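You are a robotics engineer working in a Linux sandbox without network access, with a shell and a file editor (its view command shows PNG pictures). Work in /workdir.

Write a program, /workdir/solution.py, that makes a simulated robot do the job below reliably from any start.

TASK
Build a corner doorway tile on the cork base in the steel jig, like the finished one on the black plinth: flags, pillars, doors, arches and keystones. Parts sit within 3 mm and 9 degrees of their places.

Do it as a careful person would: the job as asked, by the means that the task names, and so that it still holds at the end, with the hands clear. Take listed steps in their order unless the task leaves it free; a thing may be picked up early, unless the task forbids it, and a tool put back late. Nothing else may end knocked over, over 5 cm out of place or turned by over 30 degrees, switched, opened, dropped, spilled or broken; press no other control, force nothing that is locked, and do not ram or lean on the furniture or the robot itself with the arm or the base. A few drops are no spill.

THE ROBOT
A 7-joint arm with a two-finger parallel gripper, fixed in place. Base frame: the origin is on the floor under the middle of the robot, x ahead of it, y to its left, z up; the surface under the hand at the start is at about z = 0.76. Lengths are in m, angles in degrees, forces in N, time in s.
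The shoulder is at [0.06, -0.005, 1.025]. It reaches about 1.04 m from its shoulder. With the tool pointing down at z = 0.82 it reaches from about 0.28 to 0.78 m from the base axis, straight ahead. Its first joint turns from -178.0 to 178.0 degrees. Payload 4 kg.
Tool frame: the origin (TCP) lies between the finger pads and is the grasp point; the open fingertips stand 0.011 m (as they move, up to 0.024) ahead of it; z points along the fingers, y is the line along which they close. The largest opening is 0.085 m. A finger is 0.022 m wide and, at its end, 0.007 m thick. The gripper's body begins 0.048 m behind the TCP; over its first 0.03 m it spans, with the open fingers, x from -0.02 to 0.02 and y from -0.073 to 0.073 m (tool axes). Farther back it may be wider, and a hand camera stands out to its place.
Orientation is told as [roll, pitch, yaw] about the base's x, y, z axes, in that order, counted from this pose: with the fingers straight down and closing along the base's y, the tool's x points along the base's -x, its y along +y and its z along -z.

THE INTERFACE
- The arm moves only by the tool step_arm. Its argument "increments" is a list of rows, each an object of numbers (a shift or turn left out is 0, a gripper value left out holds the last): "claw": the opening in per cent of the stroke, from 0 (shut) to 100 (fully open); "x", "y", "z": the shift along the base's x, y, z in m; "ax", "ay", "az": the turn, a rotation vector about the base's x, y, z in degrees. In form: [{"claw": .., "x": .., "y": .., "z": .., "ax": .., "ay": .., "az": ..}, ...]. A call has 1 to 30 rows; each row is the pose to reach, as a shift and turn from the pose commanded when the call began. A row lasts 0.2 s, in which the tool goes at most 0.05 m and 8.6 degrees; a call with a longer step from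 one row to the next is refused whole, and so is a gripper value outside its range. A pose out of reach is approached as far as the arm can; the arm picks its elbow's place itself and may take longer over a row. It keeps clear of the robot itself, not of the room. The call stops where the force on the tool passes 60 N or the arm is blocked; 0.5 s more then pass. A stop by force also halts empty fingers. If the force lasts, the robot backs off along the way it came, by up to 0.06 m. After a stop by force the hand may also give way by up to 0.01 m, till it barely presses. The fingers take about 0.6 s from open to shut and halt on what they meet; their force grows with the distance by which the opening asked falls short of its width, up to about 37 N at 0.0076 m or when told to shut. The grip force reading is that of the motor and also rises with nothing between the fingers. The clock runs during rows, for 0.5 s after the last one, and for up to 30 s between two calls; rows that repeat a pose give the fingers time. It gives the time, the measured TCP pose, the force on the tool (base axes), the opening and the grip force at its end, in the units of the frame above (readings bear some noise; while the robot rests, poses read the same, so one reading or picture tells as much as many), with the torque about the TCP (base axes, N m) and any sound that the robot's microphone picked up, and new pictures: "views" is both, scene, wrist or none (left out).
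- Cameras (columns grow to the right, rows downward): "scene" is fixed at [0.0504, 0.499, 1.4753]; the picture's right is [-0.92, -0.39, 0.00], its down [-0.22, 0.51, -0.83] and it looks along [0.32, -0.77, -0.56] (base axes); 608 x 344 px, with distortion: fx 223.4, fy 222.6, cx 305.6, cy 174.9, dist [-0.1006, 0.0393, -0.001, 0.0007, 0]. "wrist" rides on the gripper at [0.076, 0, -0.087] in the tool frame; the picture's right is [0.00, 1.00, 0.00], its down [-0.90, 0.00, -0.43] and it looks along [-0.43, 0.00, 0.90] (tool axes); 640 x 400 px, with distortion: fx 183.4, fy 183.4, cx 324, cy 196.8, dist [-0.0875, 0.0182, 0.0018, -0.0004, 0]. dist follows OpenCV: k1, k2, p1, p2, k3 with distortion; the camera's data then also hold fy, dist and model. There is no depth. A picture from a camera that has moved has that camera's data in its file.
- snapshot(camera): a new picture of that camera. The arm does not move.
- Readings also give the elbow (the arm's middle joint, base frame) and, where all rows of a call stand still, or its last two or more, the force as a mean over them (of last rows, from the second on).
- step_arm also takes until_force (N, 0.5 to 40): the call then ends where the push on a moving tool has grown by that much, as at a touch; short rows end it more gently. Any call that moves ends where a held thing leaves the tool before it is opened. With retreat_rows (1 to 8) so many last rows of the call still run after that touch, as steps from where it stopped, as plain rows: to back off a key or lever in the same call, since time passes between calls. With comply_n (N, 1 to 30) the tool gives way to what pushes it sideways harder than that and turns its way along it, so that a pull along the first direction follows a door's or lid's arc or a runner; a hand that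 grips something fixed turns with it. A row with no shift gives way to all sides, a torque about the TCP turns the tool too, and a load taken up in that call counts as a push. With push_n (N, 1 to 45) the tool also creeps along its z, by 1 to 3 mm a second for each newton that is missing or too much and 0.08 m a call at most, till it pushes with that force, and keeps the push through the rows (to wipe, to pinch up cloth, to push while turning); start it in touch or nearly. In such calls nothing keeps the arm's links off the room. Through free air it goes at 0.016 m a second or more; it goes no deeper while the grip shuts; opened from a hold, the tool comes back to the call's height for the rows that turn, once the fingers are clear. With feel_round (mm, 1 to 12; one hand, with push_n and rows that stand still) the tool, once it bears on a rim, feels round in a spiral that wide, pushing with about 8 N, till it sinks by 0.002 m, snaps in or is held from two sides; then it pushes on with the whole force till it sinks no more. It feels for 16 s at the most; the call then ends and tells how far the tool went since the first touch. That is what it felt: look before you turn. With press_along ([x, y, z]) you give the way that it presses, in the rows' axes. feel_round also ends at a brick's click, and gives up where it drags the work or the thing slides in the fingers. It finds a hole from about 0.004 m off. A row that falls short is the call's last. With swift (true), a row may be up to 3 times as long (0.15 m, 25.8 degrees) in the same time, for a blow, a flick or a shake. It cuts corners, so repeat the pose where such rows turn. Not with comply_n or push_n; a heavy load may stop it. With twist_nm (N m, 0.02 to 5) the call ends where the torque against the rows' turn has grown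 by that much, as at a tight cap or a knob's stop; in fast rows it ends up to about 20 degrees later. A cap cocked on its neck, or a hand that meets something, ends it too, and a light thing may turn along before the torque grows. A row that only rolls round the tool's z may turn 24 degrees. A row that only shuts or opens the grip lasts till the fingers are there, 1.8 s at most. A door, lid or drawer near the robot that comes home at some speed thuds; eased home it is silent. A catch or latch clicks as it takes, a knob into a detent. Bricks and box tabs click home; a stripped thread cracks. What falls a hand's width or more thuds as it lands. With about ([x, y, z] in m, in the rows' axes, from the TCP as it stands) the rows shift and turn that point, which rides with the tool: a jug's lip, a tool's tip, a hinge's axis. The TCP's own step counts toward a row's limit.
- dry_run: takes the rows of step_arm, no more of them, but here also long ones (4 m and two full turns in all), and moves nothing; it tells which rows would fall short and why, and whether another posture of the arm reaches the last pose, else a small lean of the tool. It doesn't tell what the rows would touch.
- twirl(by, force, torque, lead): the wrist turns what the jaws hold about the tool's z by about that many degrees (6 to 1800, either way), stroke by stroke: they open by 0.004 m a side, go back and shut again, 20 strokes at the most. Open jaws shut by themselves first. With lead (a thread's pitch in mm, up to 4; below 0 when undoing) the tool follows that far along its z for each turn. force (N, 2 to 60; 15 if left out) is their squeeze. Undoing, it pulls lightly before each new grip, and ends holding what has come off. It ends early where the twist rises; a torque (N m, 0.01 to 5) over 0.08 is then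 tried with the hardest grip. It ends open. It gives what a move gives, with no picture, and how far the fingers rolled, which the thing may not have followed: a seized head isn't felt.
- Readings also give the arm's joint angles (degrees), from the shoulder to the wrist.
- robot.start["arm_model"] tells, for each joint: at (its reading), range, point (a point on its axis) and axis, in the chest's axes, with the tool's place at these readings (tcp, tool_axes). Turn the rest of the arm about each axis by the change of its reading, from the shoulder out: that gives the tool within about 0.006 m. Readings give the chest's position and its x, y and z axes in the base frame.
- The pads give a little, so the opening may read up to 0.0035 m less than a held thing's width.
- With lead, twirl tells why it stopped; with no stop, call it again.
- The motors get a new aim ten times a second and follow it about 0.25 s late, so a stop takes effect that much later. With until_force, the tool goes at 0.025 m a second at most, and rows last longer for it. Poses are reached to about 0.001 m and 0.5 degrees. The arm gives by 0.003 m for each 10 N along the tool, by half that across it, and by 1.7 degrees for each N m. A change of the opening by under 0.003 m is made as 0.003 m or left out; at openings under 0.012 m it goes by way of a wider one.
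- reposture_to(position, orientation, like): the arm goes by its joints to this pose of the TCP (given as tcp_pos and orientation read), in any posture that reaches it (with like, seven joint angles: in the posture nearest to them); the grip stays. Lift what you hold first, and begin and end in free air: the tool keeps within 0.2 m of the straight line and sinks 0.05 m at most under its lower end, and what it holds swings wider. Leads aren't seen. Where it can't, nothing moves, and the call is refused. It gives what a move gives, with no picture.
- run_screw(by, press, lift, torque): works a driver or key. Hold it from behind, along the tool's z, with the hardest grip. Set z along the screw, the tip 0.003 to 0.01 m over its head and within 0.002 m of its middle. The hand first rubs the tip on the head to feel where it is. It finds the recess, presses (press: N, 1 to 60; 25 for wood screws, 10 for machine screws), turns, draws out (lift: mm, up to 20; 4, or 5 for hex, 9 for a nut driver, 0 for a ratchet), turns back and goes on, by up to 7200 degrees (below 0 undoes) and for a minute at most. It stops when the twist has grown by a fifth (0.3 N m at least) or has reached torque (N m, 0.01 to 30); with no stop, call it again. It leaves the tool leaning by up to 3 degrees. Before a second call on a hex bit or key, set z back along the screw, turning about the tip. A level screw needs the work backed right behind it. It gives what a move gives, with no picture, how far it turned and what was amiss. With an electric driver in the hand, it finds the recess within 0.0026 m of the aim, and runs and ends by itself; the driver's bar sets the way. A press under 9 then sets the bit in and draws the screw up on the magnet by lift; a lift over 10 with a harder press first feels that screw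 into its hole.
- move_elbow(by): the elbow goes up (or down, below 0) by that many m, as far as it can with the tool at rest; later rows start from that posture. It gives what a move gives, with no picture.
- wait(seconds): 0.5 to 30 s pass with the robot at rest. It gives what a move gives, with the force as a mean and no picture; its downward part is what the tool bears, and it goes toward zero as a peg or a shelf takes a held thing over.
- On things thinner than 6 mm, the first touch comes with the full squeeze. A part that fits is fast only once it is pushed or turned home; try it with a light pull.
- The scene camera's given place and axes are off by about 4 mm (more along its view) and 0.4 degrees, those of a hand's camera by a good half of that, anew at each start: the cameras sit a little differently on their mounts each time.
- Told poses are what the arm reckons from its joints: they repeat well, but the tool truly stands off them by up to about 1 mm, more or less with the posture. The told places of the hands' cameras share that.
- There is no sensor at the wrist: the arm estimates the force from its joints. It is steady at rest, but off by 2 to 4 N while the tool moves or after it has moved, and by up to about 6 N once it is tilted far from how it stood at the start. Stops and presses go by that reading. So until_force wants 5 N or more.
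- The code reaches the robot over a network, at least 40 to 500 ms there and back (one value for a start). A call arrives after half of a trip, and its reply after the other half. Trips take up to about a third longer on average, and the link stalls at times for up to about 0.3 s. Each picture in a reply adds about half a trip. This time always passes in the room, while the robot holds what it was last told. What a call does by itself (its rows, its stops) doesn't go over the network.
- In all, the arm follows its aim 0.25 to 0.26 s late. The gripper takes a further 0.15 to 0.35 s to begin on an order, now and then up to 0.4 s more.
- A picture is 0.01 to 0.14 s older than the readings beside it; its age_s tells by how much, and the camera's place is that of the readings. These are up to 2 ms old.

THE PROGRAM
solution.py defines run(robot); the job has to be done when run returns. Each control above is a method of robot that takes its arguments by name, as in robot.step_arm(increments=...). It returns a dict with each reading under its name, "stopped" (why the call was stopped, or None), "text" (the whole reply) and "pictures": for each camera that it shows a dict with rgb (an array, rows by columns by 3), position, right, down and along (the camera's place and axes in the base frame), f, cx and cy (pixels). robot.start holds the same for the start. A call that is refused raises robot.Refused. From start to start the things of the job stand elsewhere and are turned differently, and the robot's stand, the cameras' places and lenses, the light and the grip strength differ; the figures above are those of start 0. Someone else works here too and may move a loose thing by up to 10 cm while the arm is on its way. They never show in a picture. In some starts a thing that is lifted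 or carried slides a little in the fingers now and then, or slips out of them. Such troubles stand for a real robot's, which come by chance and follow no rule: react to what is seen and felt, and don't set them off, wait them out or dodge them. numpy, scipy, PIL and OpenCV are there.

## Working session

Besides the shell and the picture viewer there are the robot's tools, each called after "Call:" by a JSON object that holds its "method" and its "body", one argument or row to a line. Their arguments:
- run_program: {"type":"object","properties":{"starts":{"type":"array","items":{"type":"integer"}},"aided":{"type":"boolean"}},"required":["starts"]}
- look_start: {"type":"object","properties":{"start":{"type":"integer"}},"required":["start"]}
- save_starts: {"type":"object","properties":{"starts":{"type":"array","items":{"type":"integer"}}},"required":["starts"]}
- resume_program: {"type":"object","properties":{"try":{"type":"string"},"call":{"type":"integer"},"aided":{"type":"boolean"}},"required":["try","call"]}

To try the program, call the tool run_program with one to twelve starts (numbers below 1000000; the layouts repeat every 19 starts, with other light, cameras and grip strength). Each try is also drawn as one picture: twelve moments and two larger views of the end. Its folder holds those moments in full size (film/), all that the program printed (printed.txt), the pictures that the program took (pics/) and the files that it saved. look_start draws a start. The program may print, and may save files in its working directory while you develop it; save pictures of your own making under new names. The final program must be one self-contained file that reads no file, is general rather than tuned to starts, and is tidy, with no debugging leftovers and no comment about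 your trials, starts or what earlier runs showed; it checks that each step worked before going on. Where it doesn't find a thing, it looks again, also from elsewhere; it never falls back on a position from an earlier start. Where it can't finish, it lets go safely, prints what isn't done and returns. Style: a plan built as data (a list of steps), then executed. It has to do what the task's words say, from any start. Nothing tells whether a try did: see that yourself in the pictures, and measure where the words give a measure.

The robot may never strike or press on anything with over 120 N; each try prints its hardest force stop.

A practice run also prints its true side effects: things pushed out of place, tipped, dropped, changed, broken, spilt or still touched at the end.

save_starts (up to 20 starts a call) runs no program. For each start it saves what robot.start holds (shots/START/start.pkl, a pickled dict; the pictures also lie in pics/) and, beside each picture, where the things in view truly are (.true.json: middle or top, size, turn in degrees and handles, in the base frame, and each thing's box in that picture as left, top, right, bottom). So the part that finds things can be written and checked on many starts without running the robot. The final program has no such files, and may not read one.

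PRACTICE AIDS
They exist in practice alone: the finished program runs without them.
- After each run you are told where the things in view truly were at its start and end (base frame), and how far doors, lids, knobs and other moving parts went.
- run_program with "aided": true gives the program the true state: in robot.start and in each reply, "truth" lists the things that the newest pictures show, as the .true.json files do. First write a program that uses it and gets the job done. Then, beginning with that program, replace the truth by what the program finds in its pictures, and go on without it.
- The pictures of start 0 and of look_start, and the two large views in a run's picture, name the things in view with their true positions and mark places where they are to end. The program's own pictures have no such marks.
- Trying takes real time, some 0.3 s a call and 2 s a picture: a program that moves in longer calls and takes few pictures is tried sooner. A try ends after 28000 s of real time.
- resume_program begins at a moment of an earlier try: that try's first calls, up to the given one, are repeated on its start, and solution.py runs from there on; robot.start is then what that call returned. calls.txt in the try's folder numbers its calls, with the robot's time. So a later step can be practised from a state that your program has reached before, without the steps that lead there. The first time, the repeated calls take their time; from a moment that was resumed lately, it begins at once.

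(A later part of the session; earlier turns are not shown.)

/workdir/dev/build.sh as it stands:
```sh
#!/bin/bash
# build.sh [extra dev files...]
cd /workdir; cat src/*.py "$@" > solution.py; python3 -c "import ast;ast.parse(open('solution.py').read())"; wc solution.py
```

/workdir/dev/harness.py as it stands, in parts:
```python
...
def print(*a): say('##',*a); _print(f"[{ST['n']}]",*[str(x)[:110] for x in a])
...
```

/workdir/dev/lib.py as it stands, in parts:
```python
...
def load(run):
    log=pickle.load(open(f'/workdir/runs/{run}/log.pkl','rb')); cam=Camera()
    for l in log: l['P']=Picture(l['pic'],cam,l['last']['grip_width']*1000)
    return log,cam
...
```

View /workdir/pics/ends030.png

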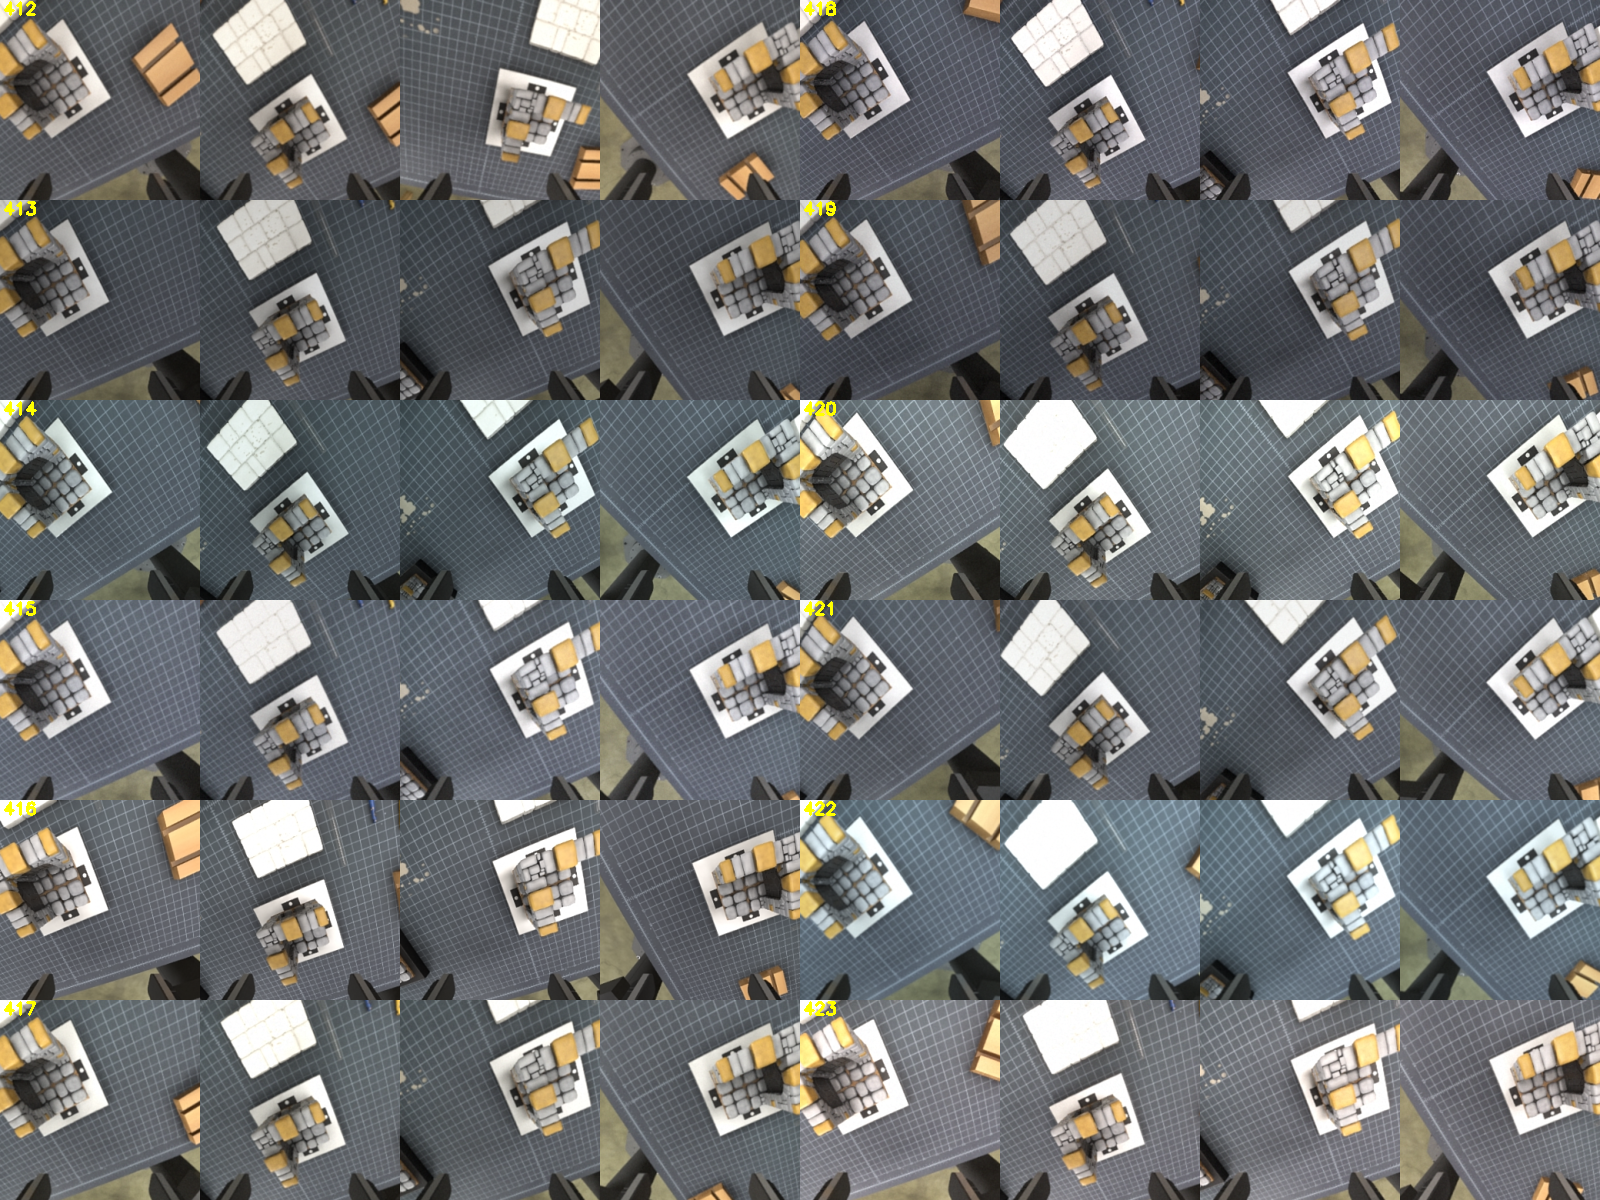

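```bash
cd /workdir && cat > dev/check_end.py <<'E'
import numpy as np,re,sys
# lines: start jigx jigy jigyaw | kind x y z yaw ; ...
S={'h':[(19,19,776,-90),(-19,-19,776,90),(-19,19,776,0)],'p':[(19,-19,776,0)],'P':[(-28.5,28.5,819,0)],'j':[(28.5,28.5,809,0),(-28.5,-28.5,809,-90)],
'd':[(0,28.5,811,0),(-28.5,0,811,-90)],'a':[(8,28.5,843,0),(-28.5,-8,843,-90)],'k':[(0,28.5,853.3,0),(-28.5,0,853.3,-90)]}
PER={'p':90,'d':180,'k':180}
for line in open(sys.argv[1]):
    head,rest=line.split('|'); n,jx,jy,jw=map(float,head.split()); c,s=np.cos(np.radians(jw)),np.sin(np.radians(jw)); worst=(0,''); wa=(0,''); used=set()
    for it in rest.split(';'):
        k,*v=it.split(); x,y,z,w=map(float,v); u=(c*(x-jx)+s*(y-jy),-s*(x-jx)+c*(y-jy),z)
        seat=min(S[k],key=lambda q:np.linalg.norm(np.subtract(u,q[:3]))); used.add((k,seat)); per=PER.get(k,360)
        worst=max(worst,(round(float(np.linalg.norm(np.subtract(u,seat[:3]))),1),k)); wa=max(wa,(abs((w-jw-seat[3]+per/2)%per-per/2),k))
    print(int(n),'listed',len(used),'worst mm',worst,'worst deg',wa,'unlisted',[k for k in S for q in S[k] if (k,q) not in used])
E
cat > data/end030.txt <<'E'
412 220 -674 -178|h 202 -693 776 92;h 240 -692 776 -179;h 239 -654 776 -88;p 201 -655 776 -178;P 250 -701 819 -178;j 193 -703 809 -179;j 248 -644 809 96;d 222 -702 811 -177;d 250 -673 811 -89;a 249 -665 843 93;a 214 -702 843 -178;k 222 -702 853 -178;k 249 -673 853 92
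413 220 -525 180|h 239 -544 776 -180;h 239 -506 776 -91;h 201 -544 776 90;p 201 -506 776 180;P 249 -553 819 179;j 249 -496 809 91;j 192 -553 809 -179;d 249 -525 811 -90;a 212 -554 843 180;a 249 -517 843 90;k 249 -525 853 90;k 221 -553 853 -180
414 527 -357 -135|h 527 -330 776 -45;h 527 -384 776 135;h 554 -357 776 -135;p 500 -357 776 -135;P 567 -357 819 -135;j 527 -398 809 -135;j 527 -317 809 135;d 547 -378 811 -135;a 541 -332 843 134;a 542 -383 843 -135;k 547 -337 853 -45;k 548 -378 853 -135
415 220 -575 -180|h 201 -594 776 90;h 239 -556 776 -90;h 239 -594 776 179;p 201 -556 776 180;P 249 -603 819 -180;j 249 -546 809 90;j 192 -603 809 180;d 249 -574 811 -90;a 213 -603 843 180;a 249 -567 843 90;k 249 -575 853 90;k 220 -604 854 0
416 270 -475 180|h 289 -456 776 -90;h 289 -494 776 -180;h 250 -494 776 90;p 250 -456 776 180;P 298 -504 819 -180;j 299 -447 809 90;j 241 -504 809 179;d 269 -504 811 180;a 261 -504 843 180;a 299 -468 843 90;k 269 -503 853 0;k 299 -476 853 -91
417 527 -216 -135|h 527 -189 776 -45;h 554 -216 776 -135;h 527 -243 776 135;p 500 -216 776 -135;P 567 -216 819 -134;j 527 -256 809 -135;j 527 -175 809 135;d 547 -237 811 -135;d 547 -196 811 -45;a 541 -190 843 135;a 541 -242 843 -135;k 547 -196 853 -45;k 547 -236 853 45
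418 527 -286 -135|h 553 -287 776 -135;h 526 -259 776 -45;h 527 -314 776 134;p 500 -287 776 -135;P 567 -286 819 -135;j 527 -327 809 -135;j 527 -246 809 134;d 547 -266 811 135;d 548 -306 811 -135;a 541 -261 843 135;a 542 -312 843 -135;k 548 -307 853 45;k 547 -267 853 135
419 527 -286 -135|h 527 -259 776 -45;h 527 -313 776 135;h 554 -286 776 -136;p 500 -287 776 -135;P 567 -286 819 -135;j 527 -327 809 -135;j 527 -246 809 135;d 547 -266 811 -45;a 541 -312 843 -134;a 541 -260 843 135;k 547 -266 853 135;k 547 -306 853 45
420 120 -525 -180|h 139 -544 776 178;h 101 -545 776 89;h 139 -506 776 -90;p 101 -506 776 -179;P 149 -554 819 -180;j 149 -497 809 90;j 92 -554 809 -180;d 120 -554 811 -180;a 149 -518 843 90;a 112 -554 843 180;k 120 -554 853 180;k 150 -526 853 -90
421 421 -322 -135|h 447 -322 776 -135;h 421 -348 776 135;h 421 -295 776 -45;p 394 -321 776 -135;P 461 -322 819 -135;j 421 -281 809 134;j 420 -362 809 -135;d 440 -302 811 -45;a 435 -296 843 135;a 435 -348 843 -135;k 441 -342 853 -134;k 441 -302 853 135
422 492 -322 -135|h 492 -349 776 135;h 492 -295 776 -43;h 518 -322 776 -135;p 465 -321 776 -135;P 532 -322 819 -135;j 492 -362 809 -136;j 492 -281 809 135;d 512 -343 811 -135;d 512 -301 811 -45;a 506 -296 843 134;a 506 -348 843 -135;k 512 -302 853 -46;k 512 -342 853 45
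423 270 -525 180|h 289 -544 776 180;h 289 -506 776 -91;h 251 -544 776 90;p 251 -506 776 -180;P 298 -554 819 179;j 298 -496 809 89;j 241 -553 809 -180;d 299 -525 811 90;a 262 -553 843 180;a 299 -517 843 90;k 270 -554 853 180;k 299 -525 853 90
E
python3 dev/check_end.py data/end030.txt
cat > dev/doors.py <<'E'
import sys,glob,cv2,numpy as np,os
ims=[]
for d in sys.argv[2:]:
    p=sorted(glob.glob(d+'/pics/*wrist.png'),key=lambda p:int(os.path.basename(p).split('_')[0]))[-5]
    im=cv2.imread(p)[10:210,130:330]; im=np.uint8(255*(im/255.)**0.6); im=cv2.resize(im,(300,300),interpolation=cv2.INTER_CUBIC)
    cv2.putText(im,d.split('start')[-1],(3,14),0,0.55,(0,255,255),2); ims.append(im)
while len(ims)%4: ims.append(ims[0]*0)
cv2.imwrite(sys.argv[1],np.vstack([np.hstack(ims[k:k+4]) for k in range(0,len(ims),4)]))
E
python3 dev/doors.py pics/doors030.png runs/030_start4*; head -5 runs/030_start415/calls.txt | cut -c1-200; grep -n "feel_round" runs/030_start415/calls.txt runs/030_start422/calls.txt runs/030_start412/calls.txt | cut -c1-260
```

```text
412 listed 13 worst mm (1.5, 'd') worst deg (4.0, 'j') unlisted []
413 listed 12 worst mm (1.2, 'k') worst deg (1.0, 'j') unlisted ['d']
414 listed 12 worst mm (1.2, 'k') worst deg (1.0, 'a') unlisted ['d']
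415 listed 12 worst mm (1.1, 'd') worst deg (1.0, 'h') unlisted ['d']
416 listed 12 worst mm (1.2, 'k') worst deg (1.0, 'k') unlisted ['d']
417 listed 13 worst mm (0.9, 'd') worst deg (1.0, 'P') unlisted []
418 listed 13 worst mm (1.3, 'h') worst deg (1.0, 'j') unlisted []
419 listed 12 worst mm (1.0, 'p') worst deg (1.0, 'h') unlisted ['d']
420 listed 12 worst mm (1.8, 'k') worst deg (2.0, 'h') unlisted ['d']
421 listed 12 worst mm (1.2, 'd') worst deg (1.0, 'k') unlisted ['d']
422 listed 13 worst mm (1.0, 'p') worst deg (2.0, 'h') unlisted []
423 listed 12 worst mm (0.7, 'j') worst deg (1.0, 'j') unlisted ['d']
1 0.8 s step_arm
2 5.1 s reposture_to
3 5.3 s snapshot
4 9.2 s step_arm
5 9.4 s snapshot
```

View /workdir/pics/doors030.png

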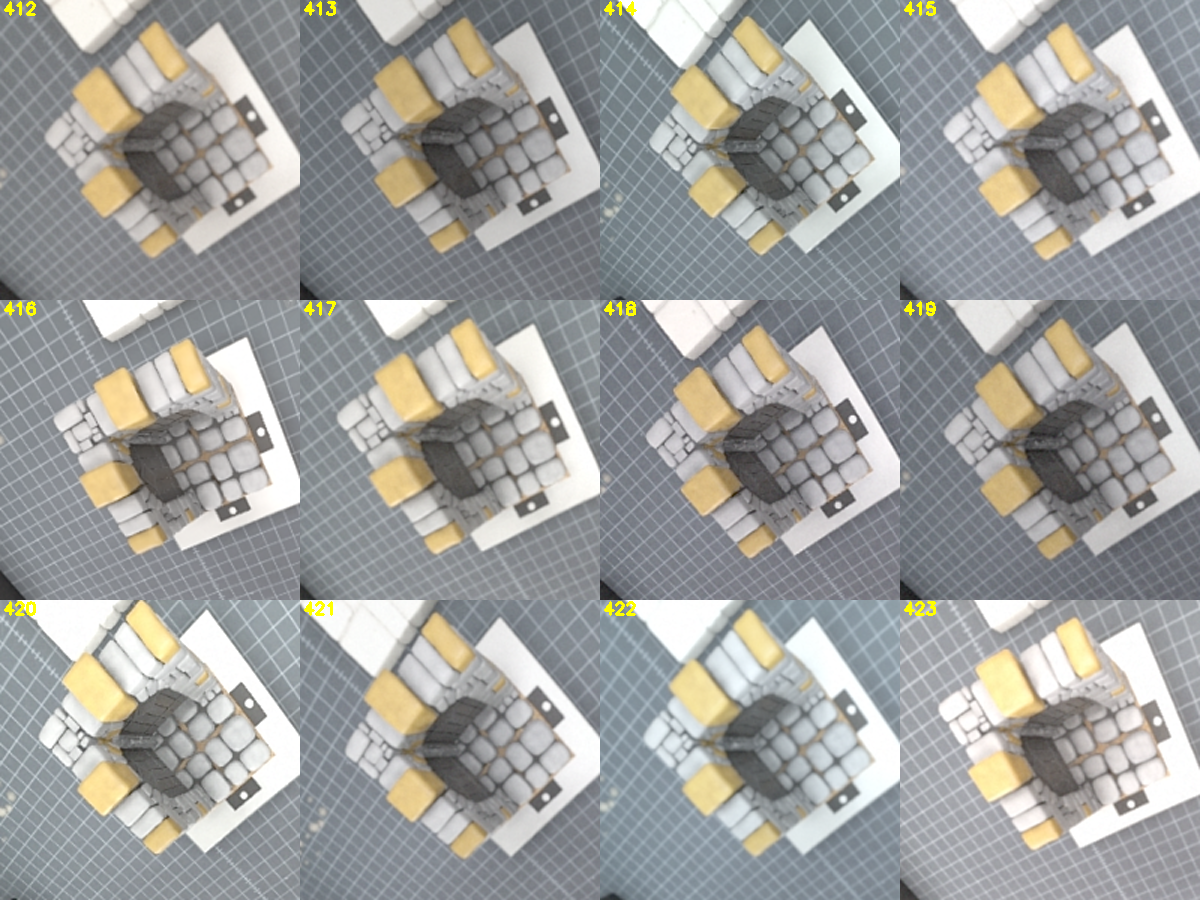

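```bash
cd /workdir && cat > dev/before_sweep.py <<'E'
import sys,glob,json,cv2,numpy as np,os
rows=[]
for d in sys.argv[2:]:
    ps=sorted(glob.glob(d+'/pics/*wrist.png'),key=lambda p:int(os.path.basename(p).split('_')[0]))
    z=np.array([json.load(open(p[:-3]+'json'))['position'][2] for p in ps])
    starts=[k for k in range(1,len(z)-10) if np.all(np.abs(z[k:k+10]-1.012)<0.004) and abs(z[k-1]-1.012)>0.004]
    print(d,[os.path.basename(ps[k]) for k in starts])
    for k in starts[1:2]:
        idx=[k-5,k-4,k-3,k-2,k-1]
        ims=[]
        for i in idx:
            im=cv2.resize(cv2.imread(ps[i])[0:340,150:490],(320,320),interpolation=cv2.INTER_AREA); im=np.uint8(255*(im/255.)**0.7); cv2.putText(im,d[-3:]+' '+os.path.basename(ps[i])[:3],(3,14),0,0.55,(0,255,255),2); ims.append(im)
        rows.append(np.hstack(ims))
cv2.imwrite(sys.argv[1],np.vstack(rows))
E
python3 dev/before_sweep.py pics/ev030.png runs/030_start415 runs/030_start422 runs/030_start412
```

```text
runs/030_start415 ['028_wrist.png', '294_wrist.png']
runs/030_start422 ['028_wrist.png', '320_wrist.png']
runs/030_start412 ['028_wrist.png', '291_wrist.png']
```

View /workdir/pics/ev030.png

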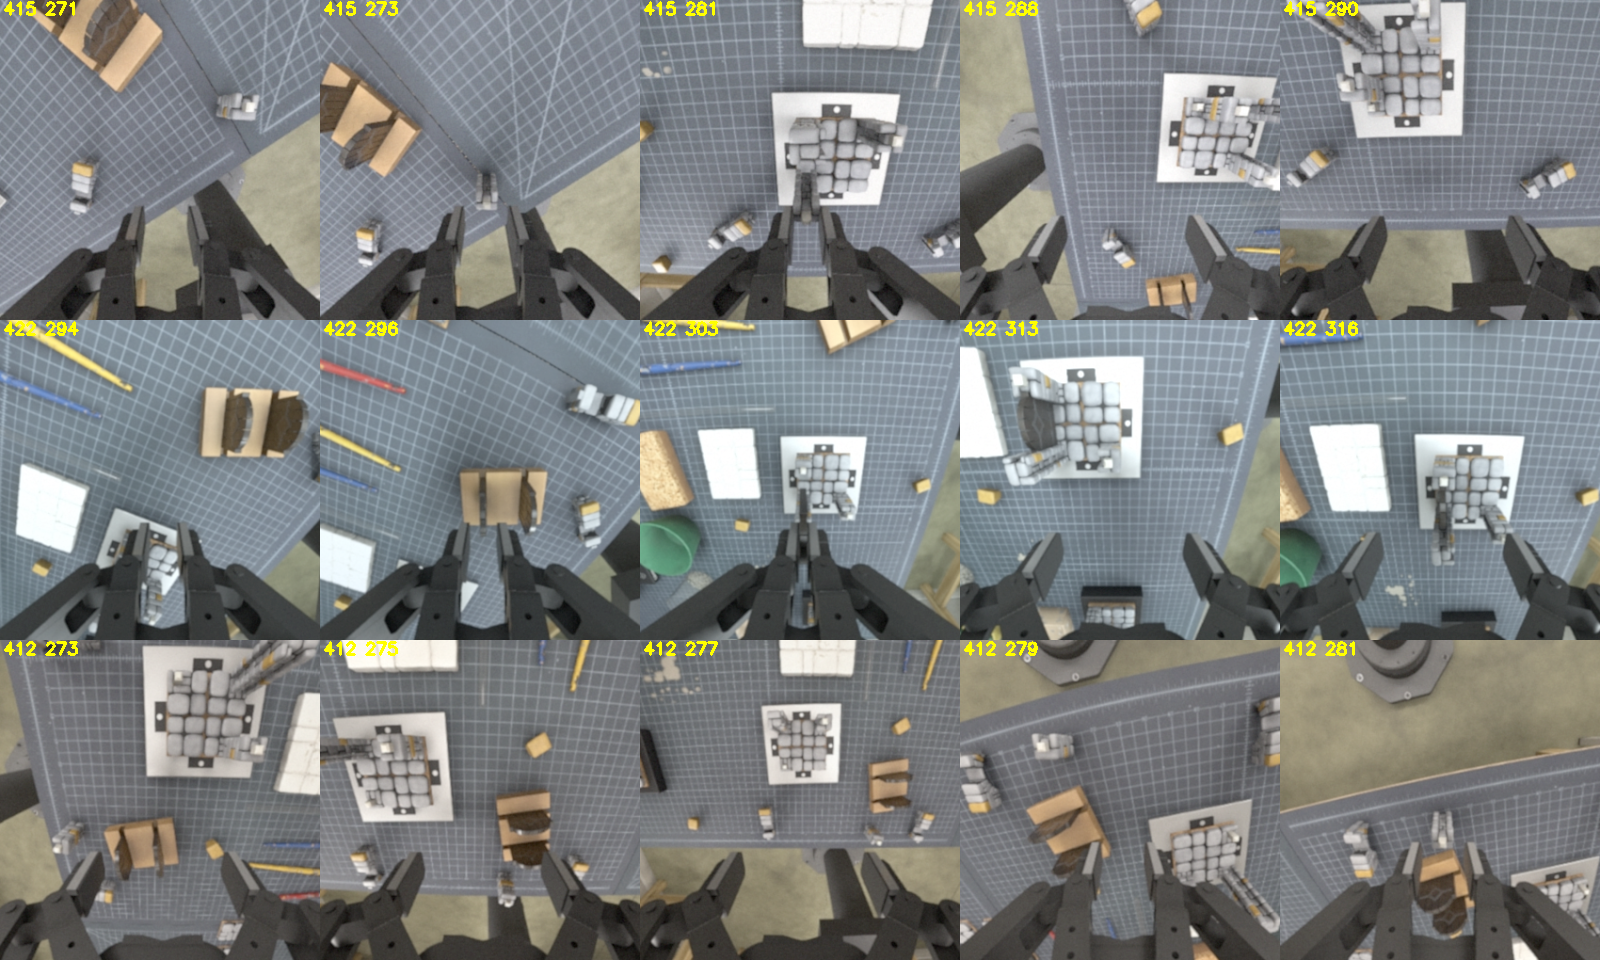

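```bash
cd /workdir && python3 - <<'E'
import cv2,numpy as np
def c(d,n,x,y):
    im=cv2.imread(f'runs/030_start{d}/pics/{n}_wrist.png')[max(0,y-90):max(0,y-90)+180,x-90:x+90]; im=np.uint8(255*(im/255.)**0.7)
    im=cv2.resize(im,(450,450),interpolation=cv2.INTER_CUBIC); cv2.putText(im,f'{d} {n}',(3,14),0,0.55,(0,255,255),2); return im
cv2.imwrite('pics/ev030b.png',np.vstack([np.hstack([c(415,281,340,170),c(415,288,420,130),c(415,290,260,80)]),np.hstack([c(422,303,330,180),c(422,313,260,100),c(422,316,340,180)])]))
E
sed -n 248,275p runs/030_start415/calls.txt | tr '\n' ';'; echo; sed -n 270,300p runs/030_start422/calls.txt | tr '\n' ';'; ls runs/030_start415/pics | grep png | tr -d 'a-z_.' | tr '\n' ' ' | cut -c400-800;
```

```text
248 464.1 s step_arm;249 465.9 s step_arm;250 466.9 s step_arm;251 470.6 s step_arm;252 470.8 s snapshot;253 474.6 s step_arm;254 474.8 s snapshot;255 476.4 s step_arm;256 477.9 s step_arm;257 480.2 s step_arm;258 480.4 s snapshot;259 482.0 s step_arm;260 482.2 s snapshot;261 483.8 s step_arm;262 484.0 s snapshot;263 485.9 s step_arm;264 486.0 s snapshot;265 487.8 s step_arm;266 488.0 s snapshot;267 489.6 s step_arm;268 489.8 s snapshot;269 491.9 s step_arm;270 492.1 s snapshot;271 493.7 s step_arm;272 493.9 s snapshot;273 495.5 s step_arm;274 495.7 s snapshot;275 497.4 s step_arm;
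270 493.0 s step_arm;271 497.7 s step_arm;272 499.5 s step_arm;273 501.0 s step_arm;274 502.0 s step_arm;275 504.3 s step_arm;276 504.6 s snapshot;277 506.9 s step_arm;278 507.1 s snapshot;279 508.6 s step_arm;280 512.2 s step_arm;281 515.4 s step_arm;282 515.6 s snapshot;283 518.0 s step_arm;284 518.2 s snapshot;285 519.9 s step_arm;286 520.1 s snapshot;287 521.8 s step_arm;288 522.0 s snapshot;289 524.6 s step_arm;290 524.8 s snapshot;291 526.6 s step_arm;292 526.9 s snapshot;293 528.9 s step_arm;294 529.1 s snapshot;295 531.5 s step_arm;296 531.7 s snapshot;297 533.4 s step_arm;298 533.7 s snapshot;299 535.5 s step_arm;300 535.7 s snapshot; 332 335 337 339 341 344 346 348 353 361 363 367 369 371 373 378 389 391 393 395 397 399 406 415 417 419 421 423 425 432 441 443 445 447 449 452 460 467 469 471 473 475 478 486 492 494 496 498 501 503 511 518 520 522 530 540 542 544 546 548 550 552 
```

View /workdir/pics/ev030b.png

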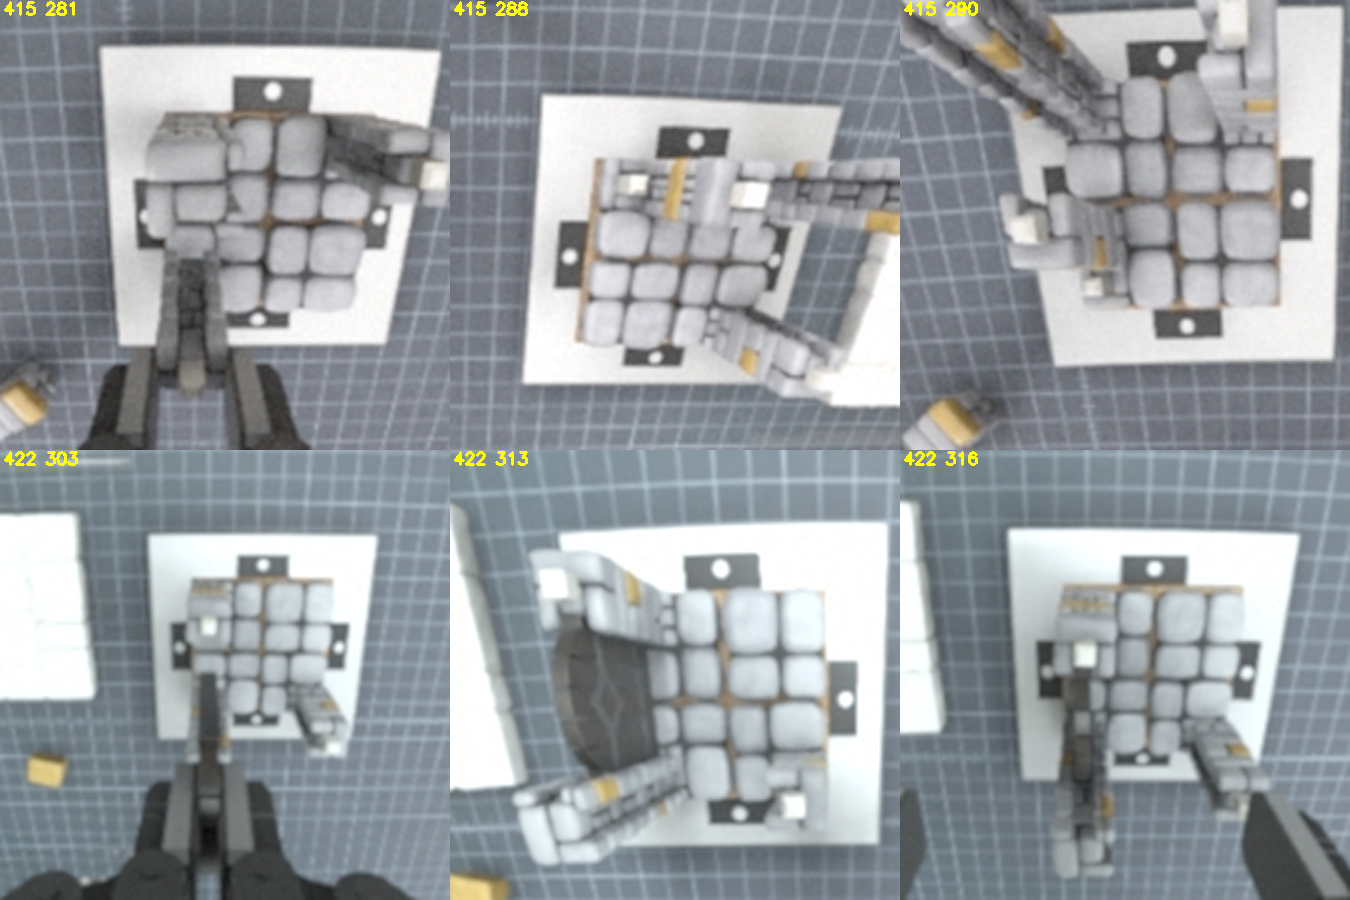

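```bash
cd /workdir && cp solution.py data/solution_run030.py && rm -rf src_bak6 && cp -r src src_bak6 && sed -n 80,140p dev/harness.py | cut -c1-260; dev/build.sh dev/harness.py && python3 -c "import runpy;runpy.run_path('solution.py')" && echo loads; df -h /workdir | tail -1
```

```text
        say('  hold','same' if length(job.held.pose.p-h.pose.p)<.01 else 'CHANGED',(job.held.pose.p-h.pose.p)[[0,2]],f'{turn_between(h.pose.R,job.held.pose.R)[1]:.1f}','to seat',job.in_hand().centre-job.bench.seat(step).centre,vs_truth(job.in_hand())); EV.appe
Job.measure_hold=measure_hold
_fi=Arm.feel_in
def feel_in(arm,w):
    p,t=arm.pose.p,ST['t']; job=JOB[0]; d=job.in_hand().centre-job.bench.seat(job.left_to_do()[0]).centre; _fi(arm,w); say('  FEEL',w,'from',d,'went',arm.pose.R.T@(arm.pose.p-p),f"{ST['t']-t:.0f}s")
Arm.feel_in=feel_in
wrapm(Bench,'misplacement',lambda b,r,dt,step,views: (say('  sits',step.name,f'q {r[0].quality:.2f}',b.jig.pose.R.T@(r[0].body.centre-b.seat(step).centre),f'{r[2]:.1f}',vs_truth(b.seat(step)) if len(views)==2 else ''),EV.append(('sits',state(JOB[0]),PLAN.index
_id=identify
def identify(guesses,*a,**k):
    r=_id(guesses,*a,**k)
    if len(guesses)>16 and r.quality>.25 and ST['surveys']>1: say('    id',r.body.kind,f'q {r.quality:.2f} g {r.gain:.0f}',jf(JOB[0],r.body),r.body.pose.R[2])
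    return r
_build=Job.build
def build(job):
    try: _build(job)
    except Stuck: raise
    except Exception: _print(traceback.format_exc()[-1200:]); say(traceback.format_exc()); raise
Job.build=build
_init=Job.__init__
def init(job,robot): JOB[:]=[job]; _init(job,robot)
Job.__init__=init
_run=run
def run(robot):
    ST['t0']=t0=time.time(); say(os.getcwd(),list(robot.start))
    try: _run(Spy(robot))
    except Exception: _print(traceback.format_exc()[-1500:]); say(traceback.format_exc())
    finally:
        _print(f"calls {ST['n']} sim {ST['t']:.0f}s real {time.time()-t0:.0f}s cpu {time.process_time():.0f}s feels {sum('FEEL' in d for d in DIAG)}")
        if not os.environ.get('REPLAY'):
            pickle.dump((LOG,EV),open('log.pkl','wb')); open('diag.txt','w').write('\n'.join(DIAG)+'\n')
def verdict():
    T=[t for l in LOG[-14:] for t in l[2].get('truth') or []]; J=[t for t in T if t['name']=='steel tile jig']
    if not J: return 'no truth'
    jig=level_pose(J[-1]['centre'][0]*1000,J[-1]['centre'][1]*1000,TABLE,J[-1]['yaw']); out=[]
    for step in PLAN:
        seat=Body(step.kind,jig@level_pose(*step.place,step.yaw)); c=[t for t in T if KIND.get(t['name'])==step.kind]
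        if not c: out.append(step.name+' unseen'); continue
        t=min(c,key=lambda t:length(np.array(t['centre'])*1000-seat.centre)); d=length(np.array(t['centre'])*1000-seat.centre)
        a=abs(wrap(t['yaw']-heading(seat.pose.R[:,0]),{'door':180,'keystone':180,'plain flag':90}.get(step.kind,360)))
        if d>2.5 or a>5 or t['tilt']>5: out.append(f"{step.name} {d:.1f}mm {a:.0f} tilt {t['tilt']}")
    return 'TRUTH '+('; '.join(out)[:300] or 'all seated')+f" | peak force {max(length(l[2].get('ft_force',[0])) for l in LOG):.0f}"
_run2=run
def run(robot):
    _run2(robot); _print(verdict())
  1953  11012 106353 solution.py
loads
/dev/vda        252G   24G   58G  29% /
```

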